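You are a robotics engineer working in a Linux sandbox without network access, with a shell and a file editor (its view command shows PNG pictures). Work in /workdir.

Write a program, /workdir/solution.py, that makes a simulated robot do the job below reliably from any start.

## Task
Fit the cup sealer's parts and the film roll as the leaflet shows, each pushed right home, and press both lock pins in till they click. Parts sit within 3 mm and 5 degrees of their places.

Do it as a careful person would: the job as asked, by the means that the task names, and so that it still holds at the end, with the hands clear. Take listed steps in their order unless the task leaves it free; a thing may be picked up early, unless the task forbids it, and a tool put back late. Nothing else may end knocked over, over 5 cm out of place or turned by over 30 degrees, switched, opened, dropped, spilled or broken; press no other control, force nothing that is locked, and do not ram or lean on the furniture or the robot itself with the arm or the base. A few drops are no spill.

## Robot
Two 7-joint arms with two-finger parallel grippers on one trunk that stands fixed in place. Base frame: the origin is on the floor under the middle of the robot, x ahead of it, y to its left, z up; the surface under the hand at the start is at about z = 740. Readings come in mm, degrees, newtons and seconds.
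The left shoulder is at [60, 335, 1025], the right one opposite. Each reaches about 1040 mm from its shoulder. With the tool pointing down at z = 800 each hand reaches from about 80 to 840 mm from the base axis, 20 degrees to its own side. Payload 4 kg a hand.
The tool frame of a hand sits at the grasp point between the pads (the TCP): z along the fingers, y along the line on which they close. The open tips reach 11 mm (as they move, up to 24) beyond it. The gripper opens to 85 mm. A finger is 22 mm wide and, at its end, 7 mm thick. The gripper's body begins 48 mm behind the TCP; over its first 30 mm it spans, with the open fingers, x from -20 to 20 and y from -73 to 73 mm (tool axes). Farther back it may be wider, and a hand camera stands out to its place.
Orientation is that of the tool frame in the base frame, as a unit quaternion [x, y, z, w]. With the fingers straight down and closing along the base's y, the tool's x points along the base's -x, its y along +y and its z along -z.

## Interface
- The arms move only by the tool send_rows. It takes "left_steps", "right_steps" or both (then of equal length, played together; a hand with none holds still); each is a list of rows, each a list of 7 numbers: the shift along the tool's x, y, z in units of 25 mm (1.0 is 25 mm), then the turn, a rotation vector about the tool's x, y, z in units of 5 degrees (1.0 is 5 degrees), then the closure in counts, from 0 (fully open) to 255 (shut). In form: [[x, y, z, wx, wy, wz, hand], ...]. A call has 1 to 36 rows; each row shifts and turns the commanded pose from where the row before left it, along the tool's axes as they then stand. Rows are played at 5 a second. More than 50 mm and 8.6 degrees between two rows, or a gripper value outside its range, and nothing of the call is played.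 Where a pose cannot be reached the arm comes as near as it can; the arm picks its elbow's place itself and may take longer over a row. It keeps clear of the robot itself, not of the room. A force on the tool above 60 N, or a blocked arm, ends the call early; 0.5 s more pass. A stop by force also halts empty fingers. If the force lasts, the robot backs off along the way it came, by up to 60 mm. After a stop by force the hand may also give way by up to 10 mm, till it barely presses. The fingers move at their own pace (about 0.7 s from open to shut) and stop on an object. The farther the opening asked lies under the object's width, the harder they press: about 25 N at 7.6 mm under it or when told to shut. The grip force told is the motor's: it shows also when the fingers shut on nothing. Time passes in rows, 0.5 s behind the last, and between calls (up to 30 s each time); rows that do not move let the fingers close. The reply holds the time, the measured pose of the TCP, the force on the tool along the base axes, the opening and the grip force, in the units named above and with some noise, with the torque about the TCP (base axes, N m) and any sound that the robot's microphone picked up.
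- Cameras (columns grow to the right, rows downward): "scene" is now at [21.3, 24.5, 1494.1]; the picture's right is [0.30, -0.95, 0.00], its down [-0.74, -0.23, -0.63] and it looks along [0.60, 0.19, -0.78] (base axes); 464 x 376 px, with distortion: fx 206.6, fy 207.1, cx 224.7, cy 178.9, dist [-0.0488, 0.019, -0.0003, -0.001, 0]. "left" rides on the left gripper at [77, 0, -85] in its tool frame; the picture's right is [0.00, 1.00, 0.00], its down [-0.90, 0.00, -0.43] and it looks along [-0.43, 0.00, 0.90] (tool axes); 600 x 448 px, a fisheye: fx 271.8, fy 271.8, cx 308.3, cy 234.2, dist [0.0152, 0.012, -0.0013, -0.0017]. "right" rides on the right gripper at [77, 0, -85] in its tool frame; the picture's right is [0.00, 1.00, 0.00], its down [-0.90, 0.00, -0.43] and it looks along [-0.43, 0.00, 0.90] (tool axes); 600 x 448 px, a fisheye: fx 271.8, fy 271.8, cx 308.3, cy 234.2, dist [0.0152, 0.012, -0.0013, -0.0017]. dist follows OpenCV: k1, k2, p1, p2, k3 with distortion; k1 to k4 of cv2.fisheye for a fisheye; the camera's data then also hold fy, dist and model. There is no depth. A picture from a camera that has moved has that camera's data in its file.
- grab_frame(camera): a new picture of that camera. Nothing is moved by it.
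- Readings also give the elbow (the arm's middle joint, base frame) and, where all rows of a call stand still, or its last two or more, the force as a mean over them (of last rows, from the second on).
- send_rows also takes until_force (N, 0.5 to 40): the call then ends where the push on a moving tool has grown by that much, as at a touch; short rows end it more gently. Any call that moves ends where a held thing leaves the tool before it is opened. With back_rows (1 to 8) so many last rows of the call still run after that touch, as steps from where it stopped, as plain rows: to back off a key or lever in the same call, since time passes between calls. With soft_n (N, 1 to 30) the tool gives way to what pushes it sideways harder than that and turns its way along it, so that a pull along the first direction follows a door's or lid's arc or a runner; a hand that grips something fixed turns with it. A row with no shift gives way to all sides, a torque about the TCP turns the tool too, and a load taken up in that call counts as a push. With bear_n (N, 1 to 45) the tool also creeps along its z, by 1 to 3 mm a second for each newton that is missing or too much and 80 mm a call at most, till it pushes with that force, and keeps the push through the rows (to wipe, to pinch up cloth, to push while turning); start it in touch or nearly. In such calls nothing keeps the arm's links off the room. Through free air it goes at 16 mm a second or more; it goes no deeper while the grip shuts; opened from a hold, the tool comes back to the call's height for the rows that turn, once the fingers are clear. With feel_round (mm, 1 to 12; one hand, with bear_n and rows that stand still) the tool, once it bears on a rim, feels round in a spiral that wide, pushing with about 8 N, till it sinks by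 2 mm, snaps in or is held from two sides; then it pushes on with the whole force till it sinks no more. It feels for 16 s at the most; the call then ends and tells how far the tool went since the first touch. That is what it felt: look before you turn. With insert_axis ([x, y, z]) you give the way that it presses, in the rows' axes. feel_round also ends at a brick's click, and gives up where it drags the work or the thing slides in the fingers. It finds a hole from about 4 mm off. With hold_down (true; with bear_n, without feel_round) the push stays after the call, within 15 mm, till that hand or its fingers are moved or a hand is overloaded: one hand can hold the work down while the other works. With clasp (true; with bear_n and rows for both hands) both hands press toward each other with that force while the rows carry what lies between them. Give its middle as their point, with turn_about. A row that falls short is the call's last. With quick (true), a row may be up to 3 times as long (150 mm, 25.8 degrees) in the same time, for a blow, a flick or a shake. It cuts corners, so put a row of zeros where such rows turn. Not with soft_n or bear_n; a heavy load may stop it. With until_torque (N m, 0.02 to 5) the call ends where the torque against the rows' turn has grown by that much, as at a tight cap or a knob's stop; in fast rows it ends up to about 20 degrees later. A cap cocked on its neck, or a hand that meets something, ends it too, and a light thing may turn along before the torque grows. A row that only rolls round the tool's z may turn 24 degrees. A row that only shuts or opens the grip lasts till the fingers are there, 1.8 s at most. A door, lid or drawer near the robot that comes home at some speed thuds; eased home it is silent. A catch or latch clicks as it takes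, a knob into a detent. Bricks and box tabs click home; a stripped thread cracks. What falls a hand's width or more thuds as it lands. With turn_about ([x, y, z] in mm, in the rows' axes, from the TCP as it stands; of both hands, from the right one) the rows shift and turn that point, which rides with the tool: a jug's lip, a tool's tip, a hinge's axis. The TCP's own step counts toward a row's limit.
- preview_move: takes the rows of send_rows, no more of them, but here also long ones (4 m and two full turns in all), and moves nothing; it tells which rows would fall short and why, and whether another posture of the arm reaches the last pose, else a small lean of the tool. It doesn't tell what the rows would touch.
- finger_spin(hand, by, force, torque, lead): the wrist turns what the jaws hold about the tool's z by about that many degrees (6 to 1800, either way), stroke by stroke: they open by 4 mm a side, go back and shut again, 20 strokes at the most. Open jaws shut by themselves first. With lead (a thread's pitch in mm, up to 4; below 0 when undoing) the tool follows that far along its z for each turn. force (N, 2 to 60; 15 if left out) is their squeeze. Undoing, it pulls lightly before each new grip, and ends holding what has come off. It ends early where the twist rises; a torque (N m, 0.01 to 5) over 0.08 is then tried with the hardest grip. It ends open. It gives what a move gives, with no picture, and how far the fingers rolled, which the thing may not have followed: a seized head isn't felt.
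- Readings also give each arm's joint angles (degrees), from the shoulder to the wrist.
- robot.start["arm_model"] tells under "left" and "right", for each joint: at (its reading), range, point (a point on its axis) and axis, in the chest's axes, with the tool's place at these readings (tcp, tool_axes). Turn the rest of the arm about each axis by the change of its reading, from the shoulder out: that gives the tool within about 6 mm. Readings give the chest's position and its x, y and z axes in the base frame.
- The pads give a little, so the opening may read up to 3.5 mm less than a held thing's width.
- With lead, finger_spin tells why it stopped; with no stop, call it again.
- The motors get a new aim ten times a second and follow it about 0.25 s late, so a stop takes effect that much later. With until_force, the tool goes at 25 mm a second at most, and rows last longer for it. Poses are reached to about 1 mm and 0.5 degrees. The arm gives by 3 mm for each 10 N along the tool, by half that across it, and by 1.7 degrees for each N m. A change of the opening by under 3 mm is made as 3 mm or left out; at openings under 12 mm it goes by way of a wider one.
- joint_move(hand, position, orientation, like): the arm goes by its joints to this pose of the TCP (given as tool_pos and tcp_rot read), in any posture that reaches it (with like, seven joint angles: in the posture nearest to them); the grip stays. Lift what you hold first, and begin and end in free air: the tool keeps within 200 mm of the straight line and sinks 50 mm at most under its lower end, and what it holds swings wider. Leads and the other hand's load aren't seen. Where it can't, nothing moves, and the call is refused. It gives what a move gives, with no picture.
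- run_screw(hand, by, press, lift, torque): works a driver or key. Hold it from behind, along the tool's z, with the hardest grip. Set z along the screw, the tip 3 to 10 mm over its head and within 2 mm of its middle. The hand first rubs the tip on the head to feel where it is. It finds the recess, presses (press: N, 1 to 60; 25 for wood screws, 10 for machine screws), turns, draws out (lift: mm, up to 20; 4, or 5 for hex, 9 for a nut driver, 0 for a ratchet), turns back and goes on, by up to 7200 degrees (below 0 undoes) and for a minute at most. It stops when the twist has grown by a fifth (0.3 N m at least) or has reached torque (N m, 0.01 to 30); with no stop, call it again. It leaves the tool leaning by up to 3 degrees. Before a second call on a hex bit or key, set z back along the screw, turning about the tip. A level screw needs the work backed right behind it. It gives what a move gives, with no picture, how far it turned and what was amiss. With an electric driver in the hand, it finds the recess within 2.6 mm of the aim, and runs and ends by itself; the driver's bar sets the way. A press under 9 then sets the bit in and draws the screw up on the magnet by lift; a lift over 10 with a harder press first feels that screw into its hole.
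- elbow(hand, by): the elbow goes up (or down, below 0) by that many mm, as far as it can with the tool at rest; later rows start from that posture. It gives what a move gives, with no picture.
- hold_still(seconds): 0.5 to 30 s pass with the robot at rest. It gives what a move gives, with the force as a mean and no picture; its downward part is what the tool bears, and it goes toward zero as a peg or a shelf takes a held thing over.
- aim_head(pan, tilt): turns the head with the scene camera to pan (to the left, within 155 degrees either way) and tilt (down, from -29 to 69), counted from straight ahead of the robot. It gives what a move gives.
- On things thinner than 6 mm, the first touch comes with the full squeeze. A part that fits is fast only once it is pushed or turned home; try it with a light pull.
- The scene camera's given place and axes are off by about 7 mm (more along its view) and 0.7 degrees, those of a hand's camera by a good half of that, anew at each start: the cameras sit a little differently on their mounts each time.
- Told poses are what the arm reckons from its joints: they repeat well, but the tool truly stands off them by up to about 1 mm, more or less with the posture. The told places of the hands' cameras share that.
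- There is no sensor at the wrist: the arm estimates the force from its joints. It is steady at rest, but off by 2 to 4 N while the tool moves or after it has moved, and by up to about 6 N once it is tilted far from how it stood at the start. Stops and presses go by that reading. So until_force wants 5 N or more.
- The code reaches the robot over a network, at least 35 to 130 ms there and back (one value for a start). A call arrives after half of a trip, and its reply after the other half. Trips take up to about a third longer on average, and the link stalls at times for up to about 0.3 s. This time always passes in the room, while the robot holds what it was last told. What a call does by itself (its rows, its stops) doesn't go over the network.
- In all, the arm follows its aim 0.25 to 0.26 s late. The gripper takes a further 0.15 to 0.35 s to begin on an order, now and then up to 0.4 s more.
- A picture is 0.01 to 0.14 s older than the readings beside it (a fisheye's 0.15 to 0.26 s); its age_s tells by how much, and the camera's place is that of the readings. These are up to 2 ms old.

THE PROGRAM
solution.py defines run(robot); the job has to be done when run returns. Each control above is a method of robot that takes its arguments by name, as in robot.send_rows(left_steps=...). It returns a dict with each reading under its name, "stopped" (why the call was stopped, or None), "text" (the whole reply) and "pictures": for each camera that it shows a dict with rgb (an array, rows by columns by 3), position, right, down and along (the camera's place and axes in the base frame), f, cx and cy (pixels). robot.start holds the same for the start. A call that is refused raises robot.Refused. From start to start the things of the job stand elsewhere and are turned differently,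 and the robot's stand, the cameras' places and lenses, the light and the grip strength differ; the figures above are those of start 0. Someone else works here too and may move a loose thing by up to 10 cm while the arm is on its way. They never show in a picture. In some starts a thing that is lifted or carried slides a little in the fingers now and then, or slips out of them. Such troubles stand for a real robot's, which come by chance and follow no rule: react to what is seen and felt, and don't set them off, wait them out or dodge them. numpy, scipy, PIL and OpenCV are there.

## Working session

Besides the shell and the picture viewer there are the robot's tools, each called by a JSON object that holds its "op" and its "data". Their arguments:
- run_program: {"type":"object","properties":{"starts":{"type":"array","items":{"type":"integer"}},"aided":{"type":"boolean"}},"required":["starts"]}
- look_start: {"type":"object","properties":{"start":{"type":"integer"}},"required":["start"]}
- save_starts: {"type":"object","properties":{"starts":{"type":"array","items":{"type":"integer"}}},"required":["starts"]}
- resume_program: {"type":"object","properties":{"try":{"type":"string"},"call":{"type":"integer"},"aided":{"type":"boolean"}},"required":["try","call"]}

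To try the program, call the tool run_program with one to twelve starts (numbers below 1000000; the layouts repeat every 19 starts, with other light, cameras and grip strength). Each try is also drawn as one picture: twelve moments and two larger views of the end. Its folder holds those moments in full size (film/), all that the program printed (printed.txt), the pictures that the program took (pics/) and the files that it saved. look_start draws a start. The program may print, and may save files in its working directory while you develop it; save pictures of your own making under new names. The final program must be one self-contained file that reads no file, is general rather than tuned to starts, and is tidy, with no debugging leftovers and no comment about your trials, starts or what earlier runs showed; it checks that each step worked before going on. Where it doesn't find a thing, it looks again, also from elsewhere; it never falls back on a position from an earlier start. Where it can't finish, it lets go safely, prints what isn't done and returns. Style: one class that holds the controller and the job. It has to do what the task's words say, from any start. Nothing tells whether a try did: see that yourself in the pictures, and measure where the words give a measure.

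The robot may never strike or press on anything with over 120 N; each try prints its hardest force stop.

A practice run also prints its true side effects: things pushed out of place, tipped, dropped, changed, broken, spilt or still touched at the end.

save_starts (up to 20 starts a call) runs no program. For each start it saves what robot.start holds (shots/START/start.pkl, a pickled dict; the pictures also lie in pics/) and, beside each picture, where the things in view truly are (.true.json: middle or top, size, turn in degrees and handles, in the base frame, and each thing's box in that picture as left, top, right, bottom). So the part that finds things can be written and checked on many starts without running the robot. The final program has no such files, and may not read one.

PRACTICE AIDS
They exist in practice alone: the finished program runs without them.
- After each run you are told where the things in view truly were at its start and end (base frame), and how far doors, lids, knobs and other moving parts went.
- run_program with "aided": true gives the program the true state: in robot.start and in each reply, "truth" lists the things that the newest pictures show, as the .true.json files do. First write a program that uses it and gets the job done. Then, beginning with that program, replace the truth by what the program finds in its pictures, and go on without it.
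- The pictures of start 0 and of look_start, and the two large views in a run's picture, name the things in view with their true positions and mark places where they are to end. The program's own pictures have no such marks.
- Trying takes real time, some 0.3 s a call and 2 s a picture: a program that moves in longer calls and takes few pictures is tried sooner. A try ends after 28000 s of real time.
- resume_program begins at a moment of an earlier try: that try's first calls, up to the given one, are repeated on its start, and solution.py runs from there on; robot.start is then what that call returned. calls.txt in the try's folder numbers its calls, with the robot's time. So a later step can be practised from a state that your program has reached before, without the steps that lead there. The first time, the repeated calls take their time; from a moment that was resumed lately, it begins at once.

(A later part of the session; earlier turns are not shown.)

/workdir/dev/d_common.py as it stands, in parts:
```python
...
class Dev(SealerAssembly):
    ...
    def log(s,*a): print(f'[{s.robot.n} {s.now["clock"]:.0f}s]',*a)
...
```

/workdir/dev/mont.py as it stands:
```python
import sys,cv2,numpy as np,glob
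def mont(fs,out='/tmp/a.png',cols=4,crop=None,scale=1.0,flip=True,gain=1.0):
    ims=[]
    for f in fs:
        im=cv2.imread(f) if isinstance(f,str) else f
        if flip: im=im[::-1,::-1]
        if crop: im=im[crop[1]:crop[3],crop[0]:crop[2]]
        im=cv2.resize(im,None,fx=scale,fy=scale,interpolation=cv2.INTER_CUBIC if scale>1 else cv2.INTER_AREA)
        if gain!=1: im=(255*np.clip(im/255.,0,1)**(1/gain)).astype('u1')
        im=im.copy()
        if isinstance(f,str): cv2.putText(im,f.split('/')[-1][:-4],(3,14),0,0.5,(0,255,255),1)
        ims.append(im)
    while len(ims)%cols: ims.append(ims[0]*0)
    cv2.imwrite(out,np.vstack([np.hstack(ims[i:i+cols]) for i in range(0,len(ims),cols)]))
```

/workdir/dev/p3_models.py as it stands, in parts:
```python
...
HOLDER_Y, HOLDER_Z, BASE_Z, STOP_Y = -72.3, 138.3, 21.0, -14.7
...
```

```bash
cd /workdir; ls runs; cat runs/008*/printed.txt
```

```text
002_start1
003_start1
004_start1
005_start1
006_start5
007_start5
008_start2
008_start5
['sealer', 'pan', 'ring', 'roller', 'roller', 'inner disc', 'roll', 'outer disc', 'spool', 'pin', 'pin']
[2 2s]   route left 1 79deg 0.1s
[4 8s]   route right 1 75deg 0.1s
[7 14s]   grip left 85.4 -> 85.1 0.2
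[7 14s]   route left 1 44deg 0.0s
[10 18s]   route left 1 54deg 0.0s
[13 22s]   route left 1 159deg 0.1s
[18 34s]   route left 1 153deg 0.1s
[22 45s]   grip right 85.4 -> 85.1 0.1
[22 45s]   route right 1 65deg 0.0s
[26 51s]   route right 1 114deg 0.1s
[30 60s]   route right 1 122deg 0.0s
[35 70s]   route right 1 64deg 0.1s
mounts
 [[ 0.01  0.73  0.02  0.   -0.    0.16]
 [-2.45  1.78 -8.13 -0.01  0.01  0.18]
 [ 1.58  2.93 -7.02  0.01  0.29 -0.01]] 
sd
 [[0.09 0.11 0.09 0.03 0.02 0.06]
 [0.15 0.14 0.13 0.03 0.04 0.05]
 [0.15 0.15 0.14 0.03 0.04 0.05]] 
 [0.84 0.83 0.75 0.8  0.73 0.53 0.66 0.72 0.6  0.63 0.58 0.48] [508 551 487 487 513 347  43  47  39  41  38  31] [582.73  88.99 740.02  -0.    -0.   -89.84]
[37 75s] SAVED 0 real 106s robot 103s
[37 75s] PLAN drip pan right cost 68 tilt 18 w 40 cam up short 0 n=8 0.5s
[38 79s]   grip right 60.0 -> 60.5 0.1
[38 79s]   route right 1 61deg 0.1s
[42 85s]   refine pan d [ 0.41 -0.69  0.58  0.05 -0.02  0.12] at [ 448.41 -143.69  746.58] share [0.97] [83]
[47 90s]   refine pan d [-0.19  0.21 -0.34 -0.07 -0.18 -0.19] at [ 448.23 -143.48  746.24] share [0.97 0.96] [ 83 114]
[51 94s]    send_rows {'until_force': 8} stop: None F [-2.   3.2  0.4] {}
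[52 96s]   grip right 0.0 -> 40.0 32.7
[55 100s]   lifted F [-2.9  1.6 -2.1] 40.0
[55 100s]   route right 1 48deg 0.0s
[58 104s]   sight S [ 0.13 -0.58 -0.08  0.01  0.   -0.02] held [-0.36 -0.01  0.57  0.06  1.73 -0.17] sd [0.66 0.22 1.01 0.85 1.86 0.48] [0.96 0.89] [26 48]
[63 110s]   sight S [-0.5  -1.17  0.33 -0.05 -0.06  0.03] held [ 0.17 -0.01 -0.26 -0.02  0.07 -0.04] sd [0.4  0.14 0.63 0.81 1.24 0.44] [1.   0.89 0.58 0.94] [23 48 42 51]
[68 114s]   sight S [-0.2  -0.92 -0.24  0.03 -0.   -0.08] held [ 0.08  0.05 -0.03 -0.01  0.29 -0.02] sd [0.46 0.15 0.7  0.84 1.41 0.47] [0.35 0.94 0.49 0.95] [ 25  51 115  19]
[73 118s]   sight S [-0.04 -0.27  1.13  0.04  0.03  0.05] held [ 0.22  0.07  0.1   0.01  0.1  -0.  ] sd [1.29 0.34 1.41 0.84 2.95 0.8 ] [0.43 0.95 0.31 0.  ] [95 19 64  0]
[78 124s]    send_rows {'until_force': 12} stop: None F [-2.2  0.8 -0.6] {}
[79 125s]    at [ 0.24 -1.04  0.  ] dF [ 0.48 -5.4   0.6 ] open 40.0
[80 126s]    send_rows {'until_force': 12} stop: None F [-1.7  0.   1.4] {}
[81 128s]    at [-0.18 -7.94  0.2 ] dF [ 0.69 -2.7   2.2 ] open 40.0
[82 129s]    send_rows {'until_force': 12} stop: None F [-11.8  -2.1   3.8] {}
[83 130s]    at [-0.36 -0.74 -0.6 ] dF [  2.66 -12.71   5.  ] open 40.0

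[86 133s]   grip right 49.0 -> 49.3 0.0
[92 139s] SAVED 1 real 223s robot 218s
[92 139s] PLAN cup ring right cost 49 tilt 0 w 5 cam dn short 0 n=6 1.0s
[93 141s]   grip right 23.0 -> 23.2 0.1
[93 141s]   route right 1 68deg 0.1s
[97 147s]   refine ring d [-0.51  0.46 -0.84 -0.02  0.07  0.  ] at [ 510.49 -262.54  745.16] share [0.72] [249]
[102 152s]   refine ring d [ 0.35 -0.19  0.75 -0.05  0.12  0.01] at [ 510.85 -262.72  745.91] share [0.64 0.63] [222 260]
[106 156s]    send_rows {'until_force': 8} stop: None F [-0.9  1.2 -0.9] {}
[107 157s]   grip right 0.0 -> 6.4 32.0
[110 162s]   lifted F [-1.1  1.1 -0.2] 6.4
[110 162s]   route right 2 46deg 0.6s
[114 168s]   sight S [ 0.6  -2.03 -0.43 -0.01 -0.01  0.07] held [-0.15  0.4   0.9   0.02  0.62 -0.03] sd [0.77 0.13 0.53 0.29 0.32 0.92] [0.7  0.67] [255 237]
[119 172s]   sight S [ 0.59 -1.34 -0.25  0.   -0.07  0.06] held [ 0.04 -0.05  0.06 -0.   -0.12  0.01] sd [0.76 0.09 0.37 0.21 0.21 0.93] [0.67 0.67 0.7  0.62] [241 237 328 222]
[124 176s]   sight S [ 0.47 -1.28 -0.46 -0.01 -0.07  0.06] held [-0.16 -0.05  0.11 -0.02 -0.17 -0.03] sd [0.76 0.1  0.4  0.24 0.24 0.93] [0.73 0.59 0.68 0.58] [339 209 260 205]
[129 182s]    send_rows {'until_force': 12} stop: None F [-0.2  1.2  0.2] {}
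[130 183s]    at [ 0.01 -0.11  0.99] dF [-0.2  1.   0.6] open 6.4
[131 184s]    send_rows {'until_force': 12} stop: None F [-0.2  0.7 -1.5] {}
[132 185s]    at [-0.19 -0.21  9.29] dF [ 0.3  1.2 -1.2] open 6.4
[133 187s]    send_rows {'until_force': 12} stop: None F [-1.2 -0.1  6.8] {}
[134 188s]    at [-0.39  0.19 -0.81] dF [1.1 0.7 7. ] open 6.4

[137 191s]   grip right 14.0 -> 14.0 0.0
[142 195s] SAVED 2 real 336s robot 328s
[142 195s] PLAN left guide roller right cost 56 tilt 30 w 17.7 cam dn short 0 n=12 1.5s
[143 198s]   grip right 35.7 -> 36.1 0.1
[143 198s]   route right 2 45deg 0.5s
[147 203s]   refine roller d [-0.11 -0.14  0.41 -0.01  0.03 -0.  ] at [ 615.89 -120.14  746.41] share [0.79] [65]
[152 208s]   refine roller d [-0.11  0.05  0.03 -0.02  0.11 -0.  ] at [ 615.78 -120.09  746.44] share [0.76 0.73] [62 77]
[156 212s]    send_rows {'until_force': 8} stop: None F [-1.1  1.1  1.5] {}
[157 213s]   grip right 0.0 -> 17.9 32.5
[160 218s]   lifted F [-1.6  3.2 -0.7] 17.9
[160 218s]   route right 3 94deg 0.3s
[166 229s]   sight S [ 1.48 -0.84  0.1   0.05 -0.13 -0.01] held [ 0.32  0.33  0.09 -0.25 -0.07  0.15] sd [0.87 0.16 1.03 0.51 0.56 0.87] [0.8  0.92] [342 102]
[171 233s]   sight S [ 1.53 -0.9   0.34  0.07 -0.17 -0.04] held [ 0.5   0.28 -0.56  0.12 -0.45 -0.06] sd [0.69 0.12 0.84 0.5  0.43 0.87] [0.8  0.89 0.76 0.86] [343 100 343  96]
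[176 239s]    send_rows {'until_force': 12} stop: None F [-2.4  3.8 -0.9] {}
[177 240s]    at [  -0.19 -136.55   -0.52] dF [ 0.19 -2.1  -0.9 ] open 17.9
[178 247s]    send_rows {'until_force': 12} stop: None F [-0.8  4.2 -3.7] {}
[179 248s]    at [  0.07 -10.65   1.38] dF [-0.  -0.5 -4.7] open 17.9
[180 250s]    send_rows {'until_force': 12} stop: stopped in row 5 (right hand): the force on the tool changed by as much as was asked; the commanded pose now lies on the row's line, as far along as the tool got F [-1.2  3.9 -2.1] {'stopped in row 5 (right hand)': "the force on the tool changed by as much as was asked; the commanded pose now lies on the row's line, as far along as the tool got"}
[181 251s]    at [-0.61 -1.45  0.88] dF [-1.  -0.3 -1.2] open 17.9

[184 254s]   grip right 26.7 -> 27.2 0.1
[188 258s] SAVED 3 real 449s robot 437s
[188 258s] PLAN right guide roller right cost 59 tilt 20 w 17.7 cam up short 0 n=9 1.2s
[189 261s]   grip right 35.7 -> 36.1 0.1
[189 261s]   route right 2 59deg 0.4s
[193 268s]   refine roller d [-0.28 -0.16 -0.24  0.02 -0.1   0.  ] at [ 615.72 -185.16  745.76] share [0.81] [56]
[198 273s]   refine roller d [ 0.17 -0.11 -0.78 -0.04 -0.01 -0.  ] at [ 615.89 -185.28  744.98] share [0.81 0.63] [56 56]
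[202 277s]    send_rows {'until_force': 8} stop: None F [-1.1  2.7  1.9] {}
[203 279s]   grip right 0.0 -> 17.1 32.7
[206 283s]   lifted F [-0.2  1.   0.3] 17.1
[206 283s]   route right 2 80deg 0.5s
[210 292s]   sight S [-1.05 -0.63 -0.09 -0.01 -0.04  0.02] held [-1.09 -0.54 -0.27 -0.63  0.5  -0.23] sd [0.91 0.2  1.24 0.4  0.4  0.94] [0.55 0.82] [233  69]
[215 296s]   sight S [-0.64 -1.29 -0.25 -0.02 -0.08  0.05] held [ 0.15 -0.33  0.05  0.01 -0.37  0.02] sd [0.86 0.16 1.17 0.37 0.29 0.94] [0.54 0.83 0.58 0.65] [229  70 278  54]
[220 302s]    send_rows {'until_force': 12} stop: None F [-1.8  5.  -0.5] {}
[221 303s]    at [   0.04 -135.45   -0.27] dF [-3.9  -1.59  0.5 ] open 17.1
[222 310s]    send_rows {'until_force': 12} stop: None F [-1.8  5.6 -0.8] {}
[223 311s]    at [ 1.29 -9.45  0.32] dF [-5.31 -2.09 -1.  ] open 17.1
[224 313s]    send_rows {'until_force': 12} stop: stopped in row 4 (right hand): the force on the tool changed by as much as was asked; the commanded pose now lies on the row's line, as far along as the tool got F [-0.1  3.1  1. ] {'stopped in row 4 (right hand)': "the force on the tool changed by as much as was asked; the commanded pose now lies on the row's line, as far along as the tool got"}
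[225 314s]    at [1.22 0.45 0.32] dF [-2.4  -0.09  0.9 ] open 17.1

[228 317s]   grip right 26.7 -> 26.3 0.1
[232 321s] SAVED 4 real 567s robot 551s
[232 321s] PLAN inner reel disc left cost 57 tilt 45 w 4 cam up short 0 n=7 1.3s
[232 321s]   route right 1 122deg 0.0s
[236 332s]   grip left 20.0 -> 19.6 0.0
[236 332s]   route left 1 67deg 0.0s
[240 338s]   refine inner disc d [ 0.79  0.39  0.92 -0.05  0.   -0.  ] at [601.79 480.39 746.92] share [0.9] [75]
[245 343s]   refine inner disc d [ 0.07  0.1   0.22  0.    0.06 -0.01] at [601.86 480.49 747.13] share [0.93 0.94] [75 99]
[249 347s]    send_rows {'until_force': 8} stop: None F [-0.3 -0.8  0. ] {}
[250 349s]   grip left 0.0 -> 3.9 29.4
[253 353s]   lifted F [ 0.7 -0.2 -2.4] 3.9
[253 353s]   route left 3 128deg 0.8s
[259 366s]   sight S [-1.5   1.28  0.09 -0.03  0.03 -0.19] held [-2.68  0.85  0.47 -0.66 -0.14  0.68] sd [0.19 0.44 0.34 0.56 0.26 0.57] [0.74 0.87] [200 111]
[264 370s]   sight S [-1.43  1.57  0.05 -0.02  0.09 -0.21] held [ 0.   -0.14 -0.05  0.09  0.07 -0.13] sd [0.16 0.42 0.32 0.57 0.24 0.58] [0.75 0.84 0.74 0.87] [205 107 222 109]
[269 376s]    send_rows {'until_force': 12} stop: None F [-0.1 -0.1 -1.1] {}
[270 377s]    at [  -0.85 -168.35    0.35] dF [ 0.3 -0.2 -0.4] open 3.9
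[271 384s]    send_rows {'until_force': 12} stop: None F [-0.5  0.4  0.7] {}
[272 386s]    send_rows {'until_force': 12} stop: None F [-1.6  0.1 -2. ] {}
[273 387s]    at [-0.01 -9.65  0.65] dF [-0.4 -1.7 -2. ] open 3.9
[274 388s]    send_rows {'until_force': 12} stop: None F [-10.6  -0.1   2.8] {}
[275 390s]    at [1.03 2.14 0.85] dF [  0.27 -10.7    3.2 ] open 3.9

[278 393s]   grip left 13.0 -> 12.9 0.0
[282 398s] SAVED 5 real 695s robot 676s
[282 398s] PLAN film roll left cost 101 tilt 35 w 10 cam up short 25 n=8 2.5s
[283 402s]   grip left 34.0 -> 33.9 0.0
[283 402s]   route left 1 99deg 0.0s
[287 410s]   refine roll d [ 0.72  0.32  0.65 -0.05  0.07 -0.  ] at [516.72 360.32 746.65] share [0.99] [188]
[292 415s]   refine roll d [-0.    0.12  0.06  0.01  0.06 -0.02] at [516.72 360.44 746.71] share [0.98 0.98] [184 230]
[296 419s]    send_rows {'until_force': 8} stop: None F [0.4 0.3 1.3] {}
[297 420s]   grip left 0.0 -> 13.7 32.7
[300 424s]   lifted F [ 0.4 -0.9 -4.6] 13.7
[300 424s]   route left 3 123deg 0.7s
[306 436s]   sight S [-1.38  1.36  0.41 -0.02  0.   -0.32] held [-1.35 -1.38  1.76 -0.24 -0.65  0.03] sd [0.67 0.17 0.71 0.67 0.54 0.82] [0.74 0.91] [139 233]
[311 440s]   sight S [-1.58  1.57  0.39 -0.02  0.01 -0.42] held [-0.01  0.06  0.03 -0.09 -0.02 -0.08] sd [0.62 0.13 0.61 0.64 0.4  0.8 ] [0.75 0.91 0.76 0.9 ] [140 233 151 230]
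[316 446s]    send_rows {'until_force': 12} stop: None F [ 0.  -0.2 -3. ] {}
[317 447s]    at [  -1.57 -162.67    0.07] dF [-1.3  0.6 -1. ] open 13.7
[318 454s]    send_rows {'until_force': 12} stop: None F [-1.7 -2.7 -1. ] {}
[319 455s]    at [  0.08 -36.58  -1.03] dF [ 1.1 -1.1  0.9] open 13.7
[320 456s]    send_rows {'until_force': 12} stop: None F [-1.3 -2.9 -1.6] {}
[321 458s]    at [  0.22 -25.08  -0.13] dF [ 1.7 -0.2  0.7] open 13.7

[324 460s]   grip left 19.0 -> 18.8 0.2
[329 467s]   grip left 0.0 -> 0.0 26.5
[329 467s]   route left 1 12deg 0.0s
[335 482s]    send_rows {'until_force': 12} stop: None F [1.7 0.5 1.7] {}
[336 483s]    at [  -0.27 -164.49   -0.02] dF [-1.29  2.   -0.3 ] open 0.0
[337 491s]    send_rows {'until_force': 12} stop: None F [-1.2 -0.7  0.6] {}
[338 492s]    send_rows {'until_force': 12} stop: stopped in row 3 (left hand): the force on the tool changed by as much as was asked; the commanded pose now lies on the row's line, as far along as the tool got F [ 0.2 -0.9  0.2] {'stopped in row 3 (left hand)': "the force on the tool changed by as much as was asked; the commanded pose now lies on the row's line, as far along as the tool got"}
[339 493s]    at [  0.43 -20.79   0.88] dF [ 0.5  0.8 -1.9] open 0.0

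[342 496s] SAVED 6 real 815s robot 790s
[342 496s] PLAN outer reel disc left cost 64 tilt 30 w 26 cam up short 0 n=4 1.4s
[343 499s]   grip left 46.0 -> 45.6 0.0
[343 499s]   route left 1 103deg 0.1s
[347 506s]   refine outer disc d [ 0.82  0.49  0.39 -0.   -0.04  0.  ] at [431.82 480.49 746.39] share [0.97] [99]
[352 511s]   refine outer disc d [ 0.02 -0.    0.05 -0.01 -0.04 -0.  ] at [431.84 480.49 746.44] share [0.97 0.04] [99  5]
[356 515s]    send_rows {'until_force': 8} stop: None F [-0.1  0.1 -0.6] {}
[357 516s]   grip left 0.0 -> 0.0 26.3
Traceback (most recent call last):
  File "solution.py", line 1174, in run
    try: d.do(step)
         ~~~~^^^^^^
  File "solution.py", line 1072, in do
    self.pick(plan.thing, plan)
    ~~~~~~~~~^^^^^^^^^^^^^^^^^^
  File "solution.py", line 1166, in pick
    super().pick(thing,plan); s.call('hold_still',seconds=0.5); s.log('  lifted F',s.force(plan.hand),s.opening(plan.hand))
    ~~~~~~~~~~~~^^^^^^^^^^^^
  File "solution.py", line 1016, in pick
    self.check_hold(hand)
    ~~~~~~~~~~~~~~~^^^^^^
  File "solution.py", line 853, in check_hold
    raise RuntimeError(f"the {held.kind} slipped out of the fingers")
RuntimeError: the outer disc slipped out of the fingers
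Traceback (most recent call last):
  File "solution.py", line 1174, in run
    try: d.do(step)
         ~~~~^^^^^^
  File "solution.py", line 1072, in do
    self.pick(plan.thing, plan)
    ~~~~~~~~~^^^^^^^^^^^^^^^^^^
  File "solution.py", line 1166, in pick
    super().pick(thing,plan); s.call('hold_still',seconds=0.5); s.log('  lifted F',s.force(plan.hand),s.opening(plan.hand))
    ~~~~~~~~~~~~^^^^^^^^^^^^
  File "solution.py", line 1016, in pick
    self.check_hold(hand)
    ~~~~~~~~~~~~~~~^^^^^^
  File "solution.py", line 853, in check_hold
    raise RuntimeError(f"the {held.kind} slipped out of the fingers")
RuntimeError: the outer disc slipped out of the fingers

['sealer', 'pan', 'ring', 'roller', 'roller', 'inner disc', 'roll', 'outer disc', 'spool', 'pin', 'pin']
[2 2s]   route left 1 70deg 0.0s
[4 7s]   route right 1 73deg 0.0s
[7 12s]   grip left 85.4 -> 85.3 0.0
[7 12s]   route left 1 50deg 0.0s
[10 16s]   route left 1 72deg 0.0s
[14 22s]   route left 1 125deg 0.1s
[19 32s]   route left 1 59deg 0.0s
[21 37s]   grip right 85.4 -> 85.3 0.0
[21 37s]   route right 1 66deg 0.0s
[25 43s]   route right 1 121deg 0.0s
[27 48s]   route right 1 40deg 0.0s
[28 51s]   route right 1 30deg 0.0s
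[29 53s]   route right 1 31deg 0.0s
[32 57s]   route right 1 101deg 0.1s
[34 63s]   route right 1 19deg 0.0s
[35 65s]   route right 1 19deg 0.0s
[36 67s]   route right 1 38deg 0.0s
[39 70s]   route right 1 71deg 0.0s
mounts
 [[ 0.93 -0.62  2.01 -0.    0.01 -0.12]
 [ 0.92  2.98 -2.07 -0.29  0.43 -0.02]
 [ 0.21 -0.41 -1.24 -0.1  -0.08 -0.07]] 
sd
 [[0.09 0.09 0.1  0.02 0.02 0.06]
 [0.15 0.15 0.15 0.03 0.04 0.05]
 [0.15 0.14 0.14 0.03 0.04 0.05]] 
 [0.82 0.84 0.73 0.83 0.85 0.78 0.38 0.51 0.35 0.4  0.33 0.33] [492 563 450 517 616 559  26  35  24  29  24  24] [477.41  53.05 742.01   0.     0.01 -88.12]
[41 75s] SAVED 0 real 107s robot 103s
[41 75s] PLAN drip pan left cost 70 tilt 18 w 40 cam up short 0 n=4 0.4s
[42 79s]   grip left 60.0 -> 60.5 0.0
[42 79s]   route left 2 112deg 0.7s
[47 88s]   refine pan d [-1.06  1.08 -2.19 -0.02  0.16  0.01] at [ 346.94 -191.92  743.81] share [0.83] [71]
< truncated lines 239-257 >
...n=12 1.8s
[93 136s]   route left 1 104deg 0.1s
[96 145s]   grip right 23.0 -> 23.0 0.0
[96 145s]   route right 1 53deg 0.0s
[99 150s]   refine ring d [ 0.54  0.57  2.03  0.1  -0.1  -0.  ] at [ 411.54 -312.43  748.03] share [0.74] [263]
[104 154s]   refine ring d [-0.12 -0.12  0.51 -0.01 -0.09 -0.01] at [ 411.42 -312.54  748.54] share [0.7  0.66] [251 283]
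[108 158s]    send_rows {'until_force': 8} stop: None F [-0.4  0.1  1.1] {}
[109 160s]   grip right 0.0 -> 5.8 41.6
[112 164s]   lifted F [-0.7 -0.6 -1.1] 5.8
[112 164s]   route right 2 33deg 0.6s
[116 169s]   sight S [-1.15  0.51  0.43 -0.07  0.05  0.  ] held [-0.91  0.41  0.09  0.13  0.32 -0.19] sd [0.77 0.14 0.59 0.33 0.3  0.92] [0.77 0.67] [252 224]
[121 173s]   sight S [-1.22  0.4   0.5  -0.08  0.1   0.02] held [-0.07 -0.05  0.44  0.07  0.09 -0.01] sd [0.76 0.1  0.44 0.24 0.22 0.92] [0.77 0.67 0.8  0.61] [254 225 293 207]
[126 177s]   sight S [-1.31  0.32  0.59 -0.08  0.13  0.02] held [ 0.05 -0.02 -0.13 -0.17 -0.07  0.01] sd [0.76 0.1  0.45 0.25 0.21 0.92] [0.8  0.63 0.74 0.66] [291 213 239 223]
[131 182s]    send_rows {'until_force': 12} stop: None F [0.2 0.2 0. ] {}
[132 184s]    at [-0.22  0.45 -0.14] dF [0.21 0.39 0.3 ] open 5.8
[133 185s]    send_rows {'until_force': 12} stop: None F [0.1 1.  0. ] {}
[134 186s]    at [ 0.27  0.03 10.36] dF [-0.59  0.42  0.2 ] open 5.8
[135 188s]    send_rows {'until_force': 12} stop: stopped in row 5 (right hand): the force on the tool changed by as much as was asked; the commanded pose now lies on the row's line, as far along as the tool got F [-0.6 -0.7  1.9] {'stopped in row 5 (right hand)': "the force on the tool changed by as much as was asked; the commanded pose now lies on the row's line, as far along as the tool got"}
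[136 189s]    at [ 0.38  0.33 -0.74] dF [ 0.99 -0.33  1.8 ] open 5.8

[139 192s]   grip right 14.0 -> 14.0 0.1
[144 195s] SAVED 2 real 331s robot 321s
[144 195s] PLAN left guide roller right cost 48 tilt 20 w 17.7 cam dn short 0 n=12 1.9s
[145 199s]   grip right 35.7 -> 36.0 0.0
[145 199s]   route right 2 29deg 0.4s
[149 204s]   refine roller d [ 0.01  0.26  1.04 -0.09  0.06 -0.  ] at [ 516.01 -234.74  747.04] share [0.87] [71]
[154 208s]   refine roller d [-0.68 -0.64  1.89  0.04 -0.14  0.01] at [ 515.32 -235.38  748.93] share [0.87 0.84] [71 89]
[158 212s]    send_rows {'until_force': 8} stop: None F [-2.2 -0.6  0.8] {}
[159 213s]   grip right 0.0 -> 18.0 43.8
[162 217s]   lifted F [ 0.3  0.5 -2.9] 18.0
[162 217s]   route right 3 113deg 0.4s
[167 227s]   sight S [-1.33 -1.36 -0.17  0.04  0.05 -0.12] held [ 0.43 -0.51  0.78 -0.13  0.36  0.04] sd [0.86 0.18 1.07 0.38 0.45 0.94] [0.79 0.75] [403  76]
[172 231s]   sight S [-1.44 -1.52 -0.3   0.03  0.09 -0.11] held [-0.05 -0.05  0.08 -0.03 -0.04  0.01] sd [0.71 0.13 0.93 0.36 0.38 0.94] [0.78 0.75 0.81 0.68] [403  76 433  69]
[177 236s]    send_rows {'until_force': 12} stop: None F [-1.5 -0.7 -2.7] {}
[178 238s]    at [  -0.41 -136.68   -0.49] dF [ 0.91  0.17 -0.7 ] open 18.0
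[179 244s]    send_rows {'until_force': 12} stop: None F [-2.7 -2.2 -5.4] {}
[180 246s]    at [ 0.06 -9.83 -0.28] dF [ 2.56 -1.18 -3.2 ] open 18.0
[181 247s]    send_rows {'until_force': 12} stop: stopped in row 4 (right hand): the force on the tool changed by as much as was asked; the commanded pose now lies on the row's line, as far along as the tool got F [-1.3  0.1 -4.4] {'stopped in row 4 (right hand)': "the force on the tool changed by as much as was asked; the commanded pose now lies on the row's line, as far along as the tool got"}
[182 248s]    at [-0.6   0.5  -0.38] dF [-0.08  0.7  -4.4 ] open 18.0

[185 250s]   grip right 26.7 -> 26.6 0.0
[189 255s] SAVED 3 real 442s robot 428s
[189 255s] PLAN right guide roller right cost 84 tilt 40 w 17.7 cam up short 0 n=3 1.0s
[190 257s]   grip right 35.7 -> 35.6 0.2
[190 257s]   route right 3 62deg 0.2s
[195 265s]   refine roller d [-1.39  0.28  0.03 -0.04 -0.07 -0.  ] at [ 514.61 -169.72  746.03] share [0.8] [16]
[200 269s]   refine roller d [-0.1  -0.16  0.14 -0.06 -0.01 -0.01] at [ 514.51 -169.88  746.17] share [0.8  0.44] [16 12]
[204 273s]    send_rows {'until_force': 8} stop: None F [-1.5  0.2  0.6] {}
[205 274s]   grip right 0.0 -> 17.6 43.9
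[208 278s]   lifted F [-1.4  2.3 -2.5] 17.6
[208 278s]   route right 2 120deg 0.7s
[213 290s]   sight S [-1.96 -0.72  0.13  0.05  0.03 -0.2 ] held [-0.17  0.1   0.15 -0.12  0.16 -0.1 ] sd [1.19 0.27 1.35 0.68 0.24 0.79] [0.72 0.81] [181  21]
[218 294s]   sight S [-2.26 -0.8   0.15  0.05  0.02 -0.29] held [ 0.43  0.05 -0.47  0.04 -0.01  0.03] sd [0.99 0.21 1.15 0.66 0.22 0.79] [0.75 0.88 0.77 0.73] [188  23 214  19]
[223 299s]    send_rows {'until_force': 12} stop: None F [-2.3  2.3 -2.5] {}
[224 300s]    at [  -0.81 -136.19   -0.13] dF [-1.98  0.57 -0.5 ] open 17.6
[225 307s]    send_rows {'until_force': 12} stop: None F [-2.5 -1.3 -0.6] {}
[226 308s]    at [ -0.11 -11.64   0.08] dF [1.62 0.55 1.2 ] open 17.6
[227 310s]    send_rows {'until_force': 12} stop: stopped in row 5 (right hand): the force on the tool changed by as much as was asked; the commanded pose now lies on the row's line, as far along as the tool got F [-4.1 -0.5 -1.6] {'stopped in row 5 (right hand)': "the force on the tool changed by as much as was asked; the commanded pose now lies on the row's line, as far along as the tool got"}
[228 311s]    at [ 0.63  1.74 -0.12] dF [ 2.69 -0.39 -1.4 ] open 17.6

[231 313s]   grip right 26.7 -> 26.3 0.2
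[235 318s] SAVED 4 real 565s robot 548s
[235 318s] PLAN inner reel disc left cost 55 tilt 45 w 4 cam dn short 0 n=7 0.9s
[235 318s]   route right 2 111deg 0.7s
[239 327s]   grip left 20.0 -> 20.2 0.0
[239 327s]   route left 1 50deg 0.0s
[242 331s]   refine inner disc d [-0.65  0.65  1.96 -0.04  0.01 -0.01] at [500.35 430.65 747.96] share [0.96] [117]
[247 336s]   refine inner disc d [-0.17  0.11 -0.1   0.02  0.06 -0.01] at [500.17 430.75 747.86] share [0.97 0.89] [118 124]
[251 340s]    send_rows {'until_force': 8} stop: None F [-1.7  0.4  0.8] {}
[252 341s]   grip left 0.0 -> 4.0 40.2
[255 345s]   lifted F [-0.6 -0.2 -1.3] 4.0
[255 345s]   route left 3 106deg 0.6s
[260 354s]   sight S [ 0.1   0.35 -0.7  -0.01  0.01  0.18] held [-3.59  0.62  0.95 -0.72  2.61 -0.24] sd [0.17 0.46 0.48 0.58 0.34 0.6 ] [0.83 0.86] [326  70]
[265 358s]   sight S [ 0.18  0.55 -0.61 -0.01  0.    0.19] held [-0.08  0.08 -0.04 -0.    0.07 -0.13] sd [0.12 0.47 0.36 0.57 0.25 0.54] [0.84 0.89 0.82 0.85] [329  72 346  69]
[270 363s]    send_rows {'until_force': 12} stop: None F [-2.3  0.7 -2.5] {}
[271 364s]    at [   0.   -168.03   -0.56] dF [ 0.94 -1.93 -1.3 ] open 4.0
[272 372s]    send_rows {'until_force': 12} stop: None F [-9.4  2.8 -8.4] {}
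[273 373s]    send_rows {'until_force': 12} stop: None F [-6.2  4.4 -8.6] {}
[274 374s]    at [ -3.19 -12.74  -0.25] dF [-3.1 -6.  -6.6] open 4.3
[275 376s]    send_rows {'until_force': 12} stop: None F [-8.5 10.3 -1.7] {}
[276 377s]    at [-3.32  4.78  1.45] dF [-8.65 -7.42  0.1 ] open 4.7

[279 380s]   grip left 13.0 -> 13.0 0.1
[283 385s] SAVED 5 real 688s robot 667s
[283 385s] PLAN film roll left cost 113 tilt 35 w 10 cam dn short 25 n=4 2.5s
[284 389s]   grip left 34.0 -> 33.8 0.1
[284 389s]   route left 1 101deg 0.1s
[288 396s]   refine roll d [ 0.58 -0.74  0.41  1.12 -0.45 -0.11] at [416.58 309.26 746.41] share [0.65] [233]
[293 400s]   refine roll d [-0.76  0.49  1.6  -1.32  0.3  -0.7 ] at [415.81 309.75 748.01] share [0.89 0.85] [332 339]
[297 404s]    send_rows {'until_force': 8} stop: None F [ 0.1  1.3 -0.2] {}
[298 406s]   grip left 0.0 -> 13.7 42.9
[301 410s]   lifted F [-1.2 -1.1 -3.3] 13.7
[301 410s]   route left 1 160deg 0.1s
[306 421s]   sight S [-0.86  0.79  0.32 -0.02 -0.04  0.08] held [ 1.82 -1.33 -1.41 -0.78 -0.07 -0.21] sd [0.58 0.1  0.41 0.53 0.07 0.77] [0.23 0.78] [ 35 258]
[311 425s]   sight S [-0.98  1.43  0.73 -0.04 -0.04  0.08] held [ 0.45 -0.19 -0.13 -0.08 -0.14 -0.1 ] sd [0.56 0.12 0.39 0.53 0.06 0.77] [0.28 0.64 0.26 0.81] [ 43 212  41 268]
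[316 430s]    send_rows {'until_force': 12} stop: None F [-2.1  0.7 -3.8] {}
[317 431s]    at [  -0.69 -162.38    0.71] dF [-0.26 -1.89 -0.  ] open 13.7
[318 438s]    send_rows {'until_force': 12} stop: None F [-3.4  1.9 -5.5] {}
[319 439s]    at [  0.24 -33.64   0.22] dF [-1.88 -2.44 -1.7 ] open 13.7
[320 440s]    send_rows {'until_force': 12} stop: None F [-3.5 -0.6 -5.9] {}
[321 441s]    at [ -0.38 -25.02   0.52] dF [ 0.79 -3.33 -2.4 ] open 13.7

[324 444s]   grip left 19.0 -> 19.1 0.8
[329 450s]   grip left 0.0 -> 0.0 34.2
[329 450s]   route left 1 45deg 0.0s
[335 466s]    send_rows {'until_force': 12} stop: None F [-1.2  0.  -0.5] {}
[336 468s]    at [  -0.75 -163.65   -0.31] dF [ 0.8   0.07 -0.6 ] open 0.0
[337 475s]    send_rows {'until_force': 12} stop: None F [-1.5 -0.4 -1.2] {}
[338 476s]    send_rows {'until_force': 12} stop: None F [-2.8  0.9 -0.4] {}
[339 478s]    at [ -0.84 -11.16  -0.5 ] dF [-0.56 -1.78 -0.4 ] open 0.0
[340 479s]    send_rows {'until_force': 12} stop: None F [-3.2  2.4 -1.3] {}
[341 480s]    at [-0.08  5.72  0.6 ] dF [-2.16 -1.83 -1.6 ] open 0.0

[344 483s] SAVED 6 real 816s robot 791s
[344 483s] PLAN outer reel disc left cost 67 tilt 30 w 26 cam dn short 0 n=6 1.4s
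[345 486s]   grip left 46.0 -> 45.4 0.0
[345 486s]   route left 2 138deg 0.8s
[350 496s]   refine outer disc d [-0.41 -0.7   1.15 -0.06 -0.11 -0.01] at [330.59 429.3  747.15] share [0.85] [132]
[355 501s]   refine outer disc d [ 0.31 -0.53  0.58  0.16  0.08  0.04] at [330.9  428.77 747.72] share [0.71 0.77] [110 151]
[359 505s]    send_rows {'until_force': 8} stop: None F [-0.7 -0.9  1. ] {}
[360 507s]   grip left 0.0 -> 25.6 44.1
[363 511s]   lifted F [-1.7  1.1 -0.8] 25.6
[363 511s]   route left 1 138deg 0.2s
[368 521s]   sight S [-4.26  0.36  1.01 -0.   -0.17  0.04] held [ 0.98  0.09 -0.52 -0.08  0.08  0.05] sd [0.07 0.09 0.14 0.51 0.15 0.87] [0.25 0.91] [ 85 165]
[373 525s]   sight S [-4.53  1.19  1.33 -0.02 -0.17  0.07] held [-0.    0.04  0.08  0.08  0.01 -0.04] sd [0.05 0.07 0.1  0.5  0.11 0.87] [0.36 0.9  0.29 0.89] [127 164  94 165]
[378 530s]    send_rows {'until_force': 12} stop: None F [-1.6  0.3 -2. ] {}
[379 532s]    at [ -0.15 -59.13  -0.28] dF [-1.    0.13 -0.6 ] open 25.6
[380 534s]    send_rows {'until_force': 12} stop: stopped in row 10 (left hand): the force on the tool changed by as much as was asked; the commanded pose now lies on the row's line, as far along as the tool got F [-8.3  3.2 -1.1] {'stopped in row 10 (left hand)': "the force on the tool changed by as much as was asked; the commanded pose now lies on the row's line, as far along as the tool got"}
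[381 535s]    at [ -2.16 -34.95   0.72] dF [-6.9  -6.08  1.2 ] open 25.2

[384 538s]   grip left 35.0 -> 35.6 0.0
[388 541s] SAVED 7 real 901s robot 871s
[388 541s] PLAN take-up spool left cost 37 tilt 45 w 44 cam up short 0 n=14 1.4s
[389 544s]   grip left 66.0 -> 66.2 0.1
[389 544s]   route left 2 70deg 0.4s
[393 551s]   refine spool d [-1.55  0.45  0.72  0.13  0.13 -0.  ] at [ 616.45 -252.55  740.72] share [0.86] [95]
[398 556s]   refine spool d [ 0.05 -0.23  0.64  0.03 -0.04 -0.02] at [ 616.5  -252.78  741.36] share [0.83 0.83] [ 92 122]
[402 559s]    send_rows {'until_force': 8} stop: None F [ 0.5  2.4 -0.4] {}
[403 561s]   grip left 0.0 -> 43.9 42.9
[406 566s]   lifted F [-1.5  2.5 -2.5] 43.9
[406 566s]   route left 3 113deg 0.5s
[412 576s]   sight S [-0.04  0.31  0.69 -0.02  0.   -0.05] held [-0.02 -1.05 -0.51 -0.19  0.03 -0.01] sd [0.2  0.12 0.23 0.71 0.11 0.72] [0.26 0.8 ] [ 57 146]
[417 580s]   sight S [-0.83 -0.01  0.74 -0.01 -0.   -0.09] held [-0.17 -0.01 -0.12  0.04  0.05  0.04] sd [0.15 0.1  0.19 0.71 0.08 0.71] [0.28 0.78 0.26 0.73] [ 62 142  66 132]
[422 586s]    send_rows {'until_force': 12} stop: stopped in row 5 (left hand): the force on the tool changed by as much as was asked; the commanded pose now lies on the row's line, as far along as the tool got F [-3.2 -0.9 -2.4] {'stopped in row 5 (left hand)': "the force on the tool changed by as much as was asked; the commanded pose now lies on the row's line, as far along as the tool got"}
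[423 587s]    at [  -0.19 -173.75    0.7 ] dF [-0.52 -3.49  2.1 ] open 43.9

[426 589s]   grip left 53.0 -> 53.3 0.0
[430 592s] SAVED 8 real 972s robot 939s
[430 592s] PLAN left lock pin left cost 54 tilt 15 w 16 cam up short 0 n=22 2.5s
[431 596s]   grip left 36.0 -> 36.0 0.0
[431 596s]   route left 2 98deg 0.5s
[435 603s]   refine pin d [ 0.21 -1.3  -0.25  0.03 -0.02  0.  ] at [351.21 234.7  739.75] share [0.72] [13]
[440 607s]   refine pin d [ 0.09  0.34 -0.54  0.03 -0.02  0.  ] at [351.3  235.04 739.2 ] share [0.72 0.73] [13 19]
[444 611s]    send_rows {'until_force': 8} stop: None F [-1.2 -0.7  0.1] {}
[445 613s]   grip left 0.0 -> 15.5 44.3
[448 617s]   lifted F [-0.9 -0.7 -0.2] 15.5
[448 617s]   route left 2 121deg 1.2s
[453 627s]   sight S [-1.16  0.95 -0.14 -0.03 -0.03 -0.03] held [-1.76  0.02 -1.   -0.13 -1.05 -0.03] sd [1.23 0.39 1.55 0.71 1.12 0.98] [0.07 0.61] [16 11]
[458 632s]   sight S [-2.36  2.82  0.03 -0.1  -0.11  0.14] held [-0.38  0.07 -0.24 -0.04  0.53 -0.02] sd [1.11 0.41 1.63 0.7  1.1  0.97] [0.21 0.6  0.2  0.3 ] [47 12 42  6]
[460 634s]    send_rows {} stop: stopped in row 1 (left hand): the force on the tool passed its limit at 60 N (the readings are from after the stop); the commanded pose is now the measured one F [-2.6 -0.8  5.6] {'stops so far': '1, the hardest at 60 N', 'stopped in row 1 (left hand)': 'the force on the tool passed its limit at 60 N (the readings are from after the stop); the commanded pose is now the measured one'}
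Traceback (most recent call last):
  File "solution.py", line 1174, in run
    try: d.do(step)
         ~~~~^^^^^^
  File "solution.py", line 1073, in do
    self.place(step, plan)
    ~~~~~~~~~~^^^^^^^^^^^^
  File "solution.py", line 1031, in place
    self.settle_at(hand, goal(offset))
    ~~~~~~~~~~~~~~^^^^^^^^^^^^^^^^^^^^
  File "solution.py", line 687, in settle_at
    raise RuntimeError(f"the {hand} hand was stopped on its way: {self.now['stopped']}")
RuntimeError: the left hand was stopped on its way: stopped in row 1 (left hand): the force on the tool passed its limit at 60 N (the readings are from after the stop); the commanded pose is now the measured one
Traceback (most recent call last):
  File "solution.py", line 1174, in run
    try: d.do(step)
         ~~~~^^^^^^
  File "solution.py", line 1073, in do
    self.place(step, plan)
    ~~~~~~~~~~^^^^^^^^^^^^
  File "solution.py", line 1031, in place
    self.settle_at(hand, goal(offset))
    ~~~~~~~~~~~~~~^^^^^^^^^^^^^^^^^^^^
  File "solution.py", line 687, in settle_at
    raise RuntimeError(f"the {hand} hand was stopped on its way: {self.now['stopped']}")
RuntimeError: the left hand was stopped on its way: stopped in row 1 (left hand): the force on the tool passed its limit at 60 N (the readings are from after the stop); the commanded pose is now the measured one
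```

```bash
cd /workdir
ls runs/008_start5 | head -80 | tr '\n' ' '; ls runs/008_start5/film; cd runs/008_start5; python - <<'E'
import sys,glob; sys.path.insert(0,'/workdir/dev')
from mont import mont
p=sorted(glob.glob('pics/*.png')); n=lambda f:int(f[5:8])
print([f[5:] for f in p if 255<n(f)<315])
mont(glob.glob('fit_265_0.jpg')+glob.glob('fit_306_0.jpg'),out='/tmp/b.png',cols=2,scale=0.65,flip=False)
mont([f for f in p if 270<n(f)<284],cols=2,scale=1.3,gain=1.3,flip=False)
import cv2,numpy as np
a,b=cv2.imread('/tmp/a.png'),cv2.imread('/tmp/b.png'); cv2.imwrite('/tmp/a.png',np.vstack([b[:,:1560],a[:,:1560]]))
E
```

```text
calls.txt film film.png fit_041_0.jpg fit_041_1.jpg fit_041_2.jpg fit_041_3.jpg fit_041_4.jpg fit_041_5.jpg fit_047_0.jpg fit_050_0.jpg fit_061_0.jpg fit_064_0.jpg fit_069_0.jpg fit_074_0.jpg fit_099_0.jpg fit_104_0.jpg fit_116_0.jpg fit_121_0.jpg fit_126_0.jpg fit_149_0.jpg fit_154_0.jpg fit_167_0.jpg fit_172_0.jpg fit_195_0.jpg fit_200_0.jpg fit_213_0.jpg fit_218_0.jpg fit_242_0.jpg fit_247_0.jpg fit_260_0.jpg fit_265_0.jpg fit_288_0.jpg fit_293_0.jpg fit_306_0.jpg fit_311_0.jpg fit_350_0.jpg fit_355_0.jpg fit_368_0.jpg fit_373_0.jpg fit_393_0.jpg fit_398_0.jpg fit_412_0.jpg fit_417_0.jpg fit_435_0.jpg fit_440_0.jpg fit_453_0.jpg fit_458_0.jpg pics printed.txt solution.py state_0.pkl state_1.pkl state_2.pkl state_3.pkl state_4.pkl state_5.pkl state_6.pkl state_7.pkl state_8.pkl 00_0s.png
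01_25s.png
02_63s.png
03_88s.png
04_114s.png
05_161s.png
06_201s.png
07_278s.png
08_345s.png
09_426s.png
10_587s.png
11_634s.png
['266_right.png', '271_right.png', '279_left.png', '284_left.png', '298_left.png', '303_left.png']
```

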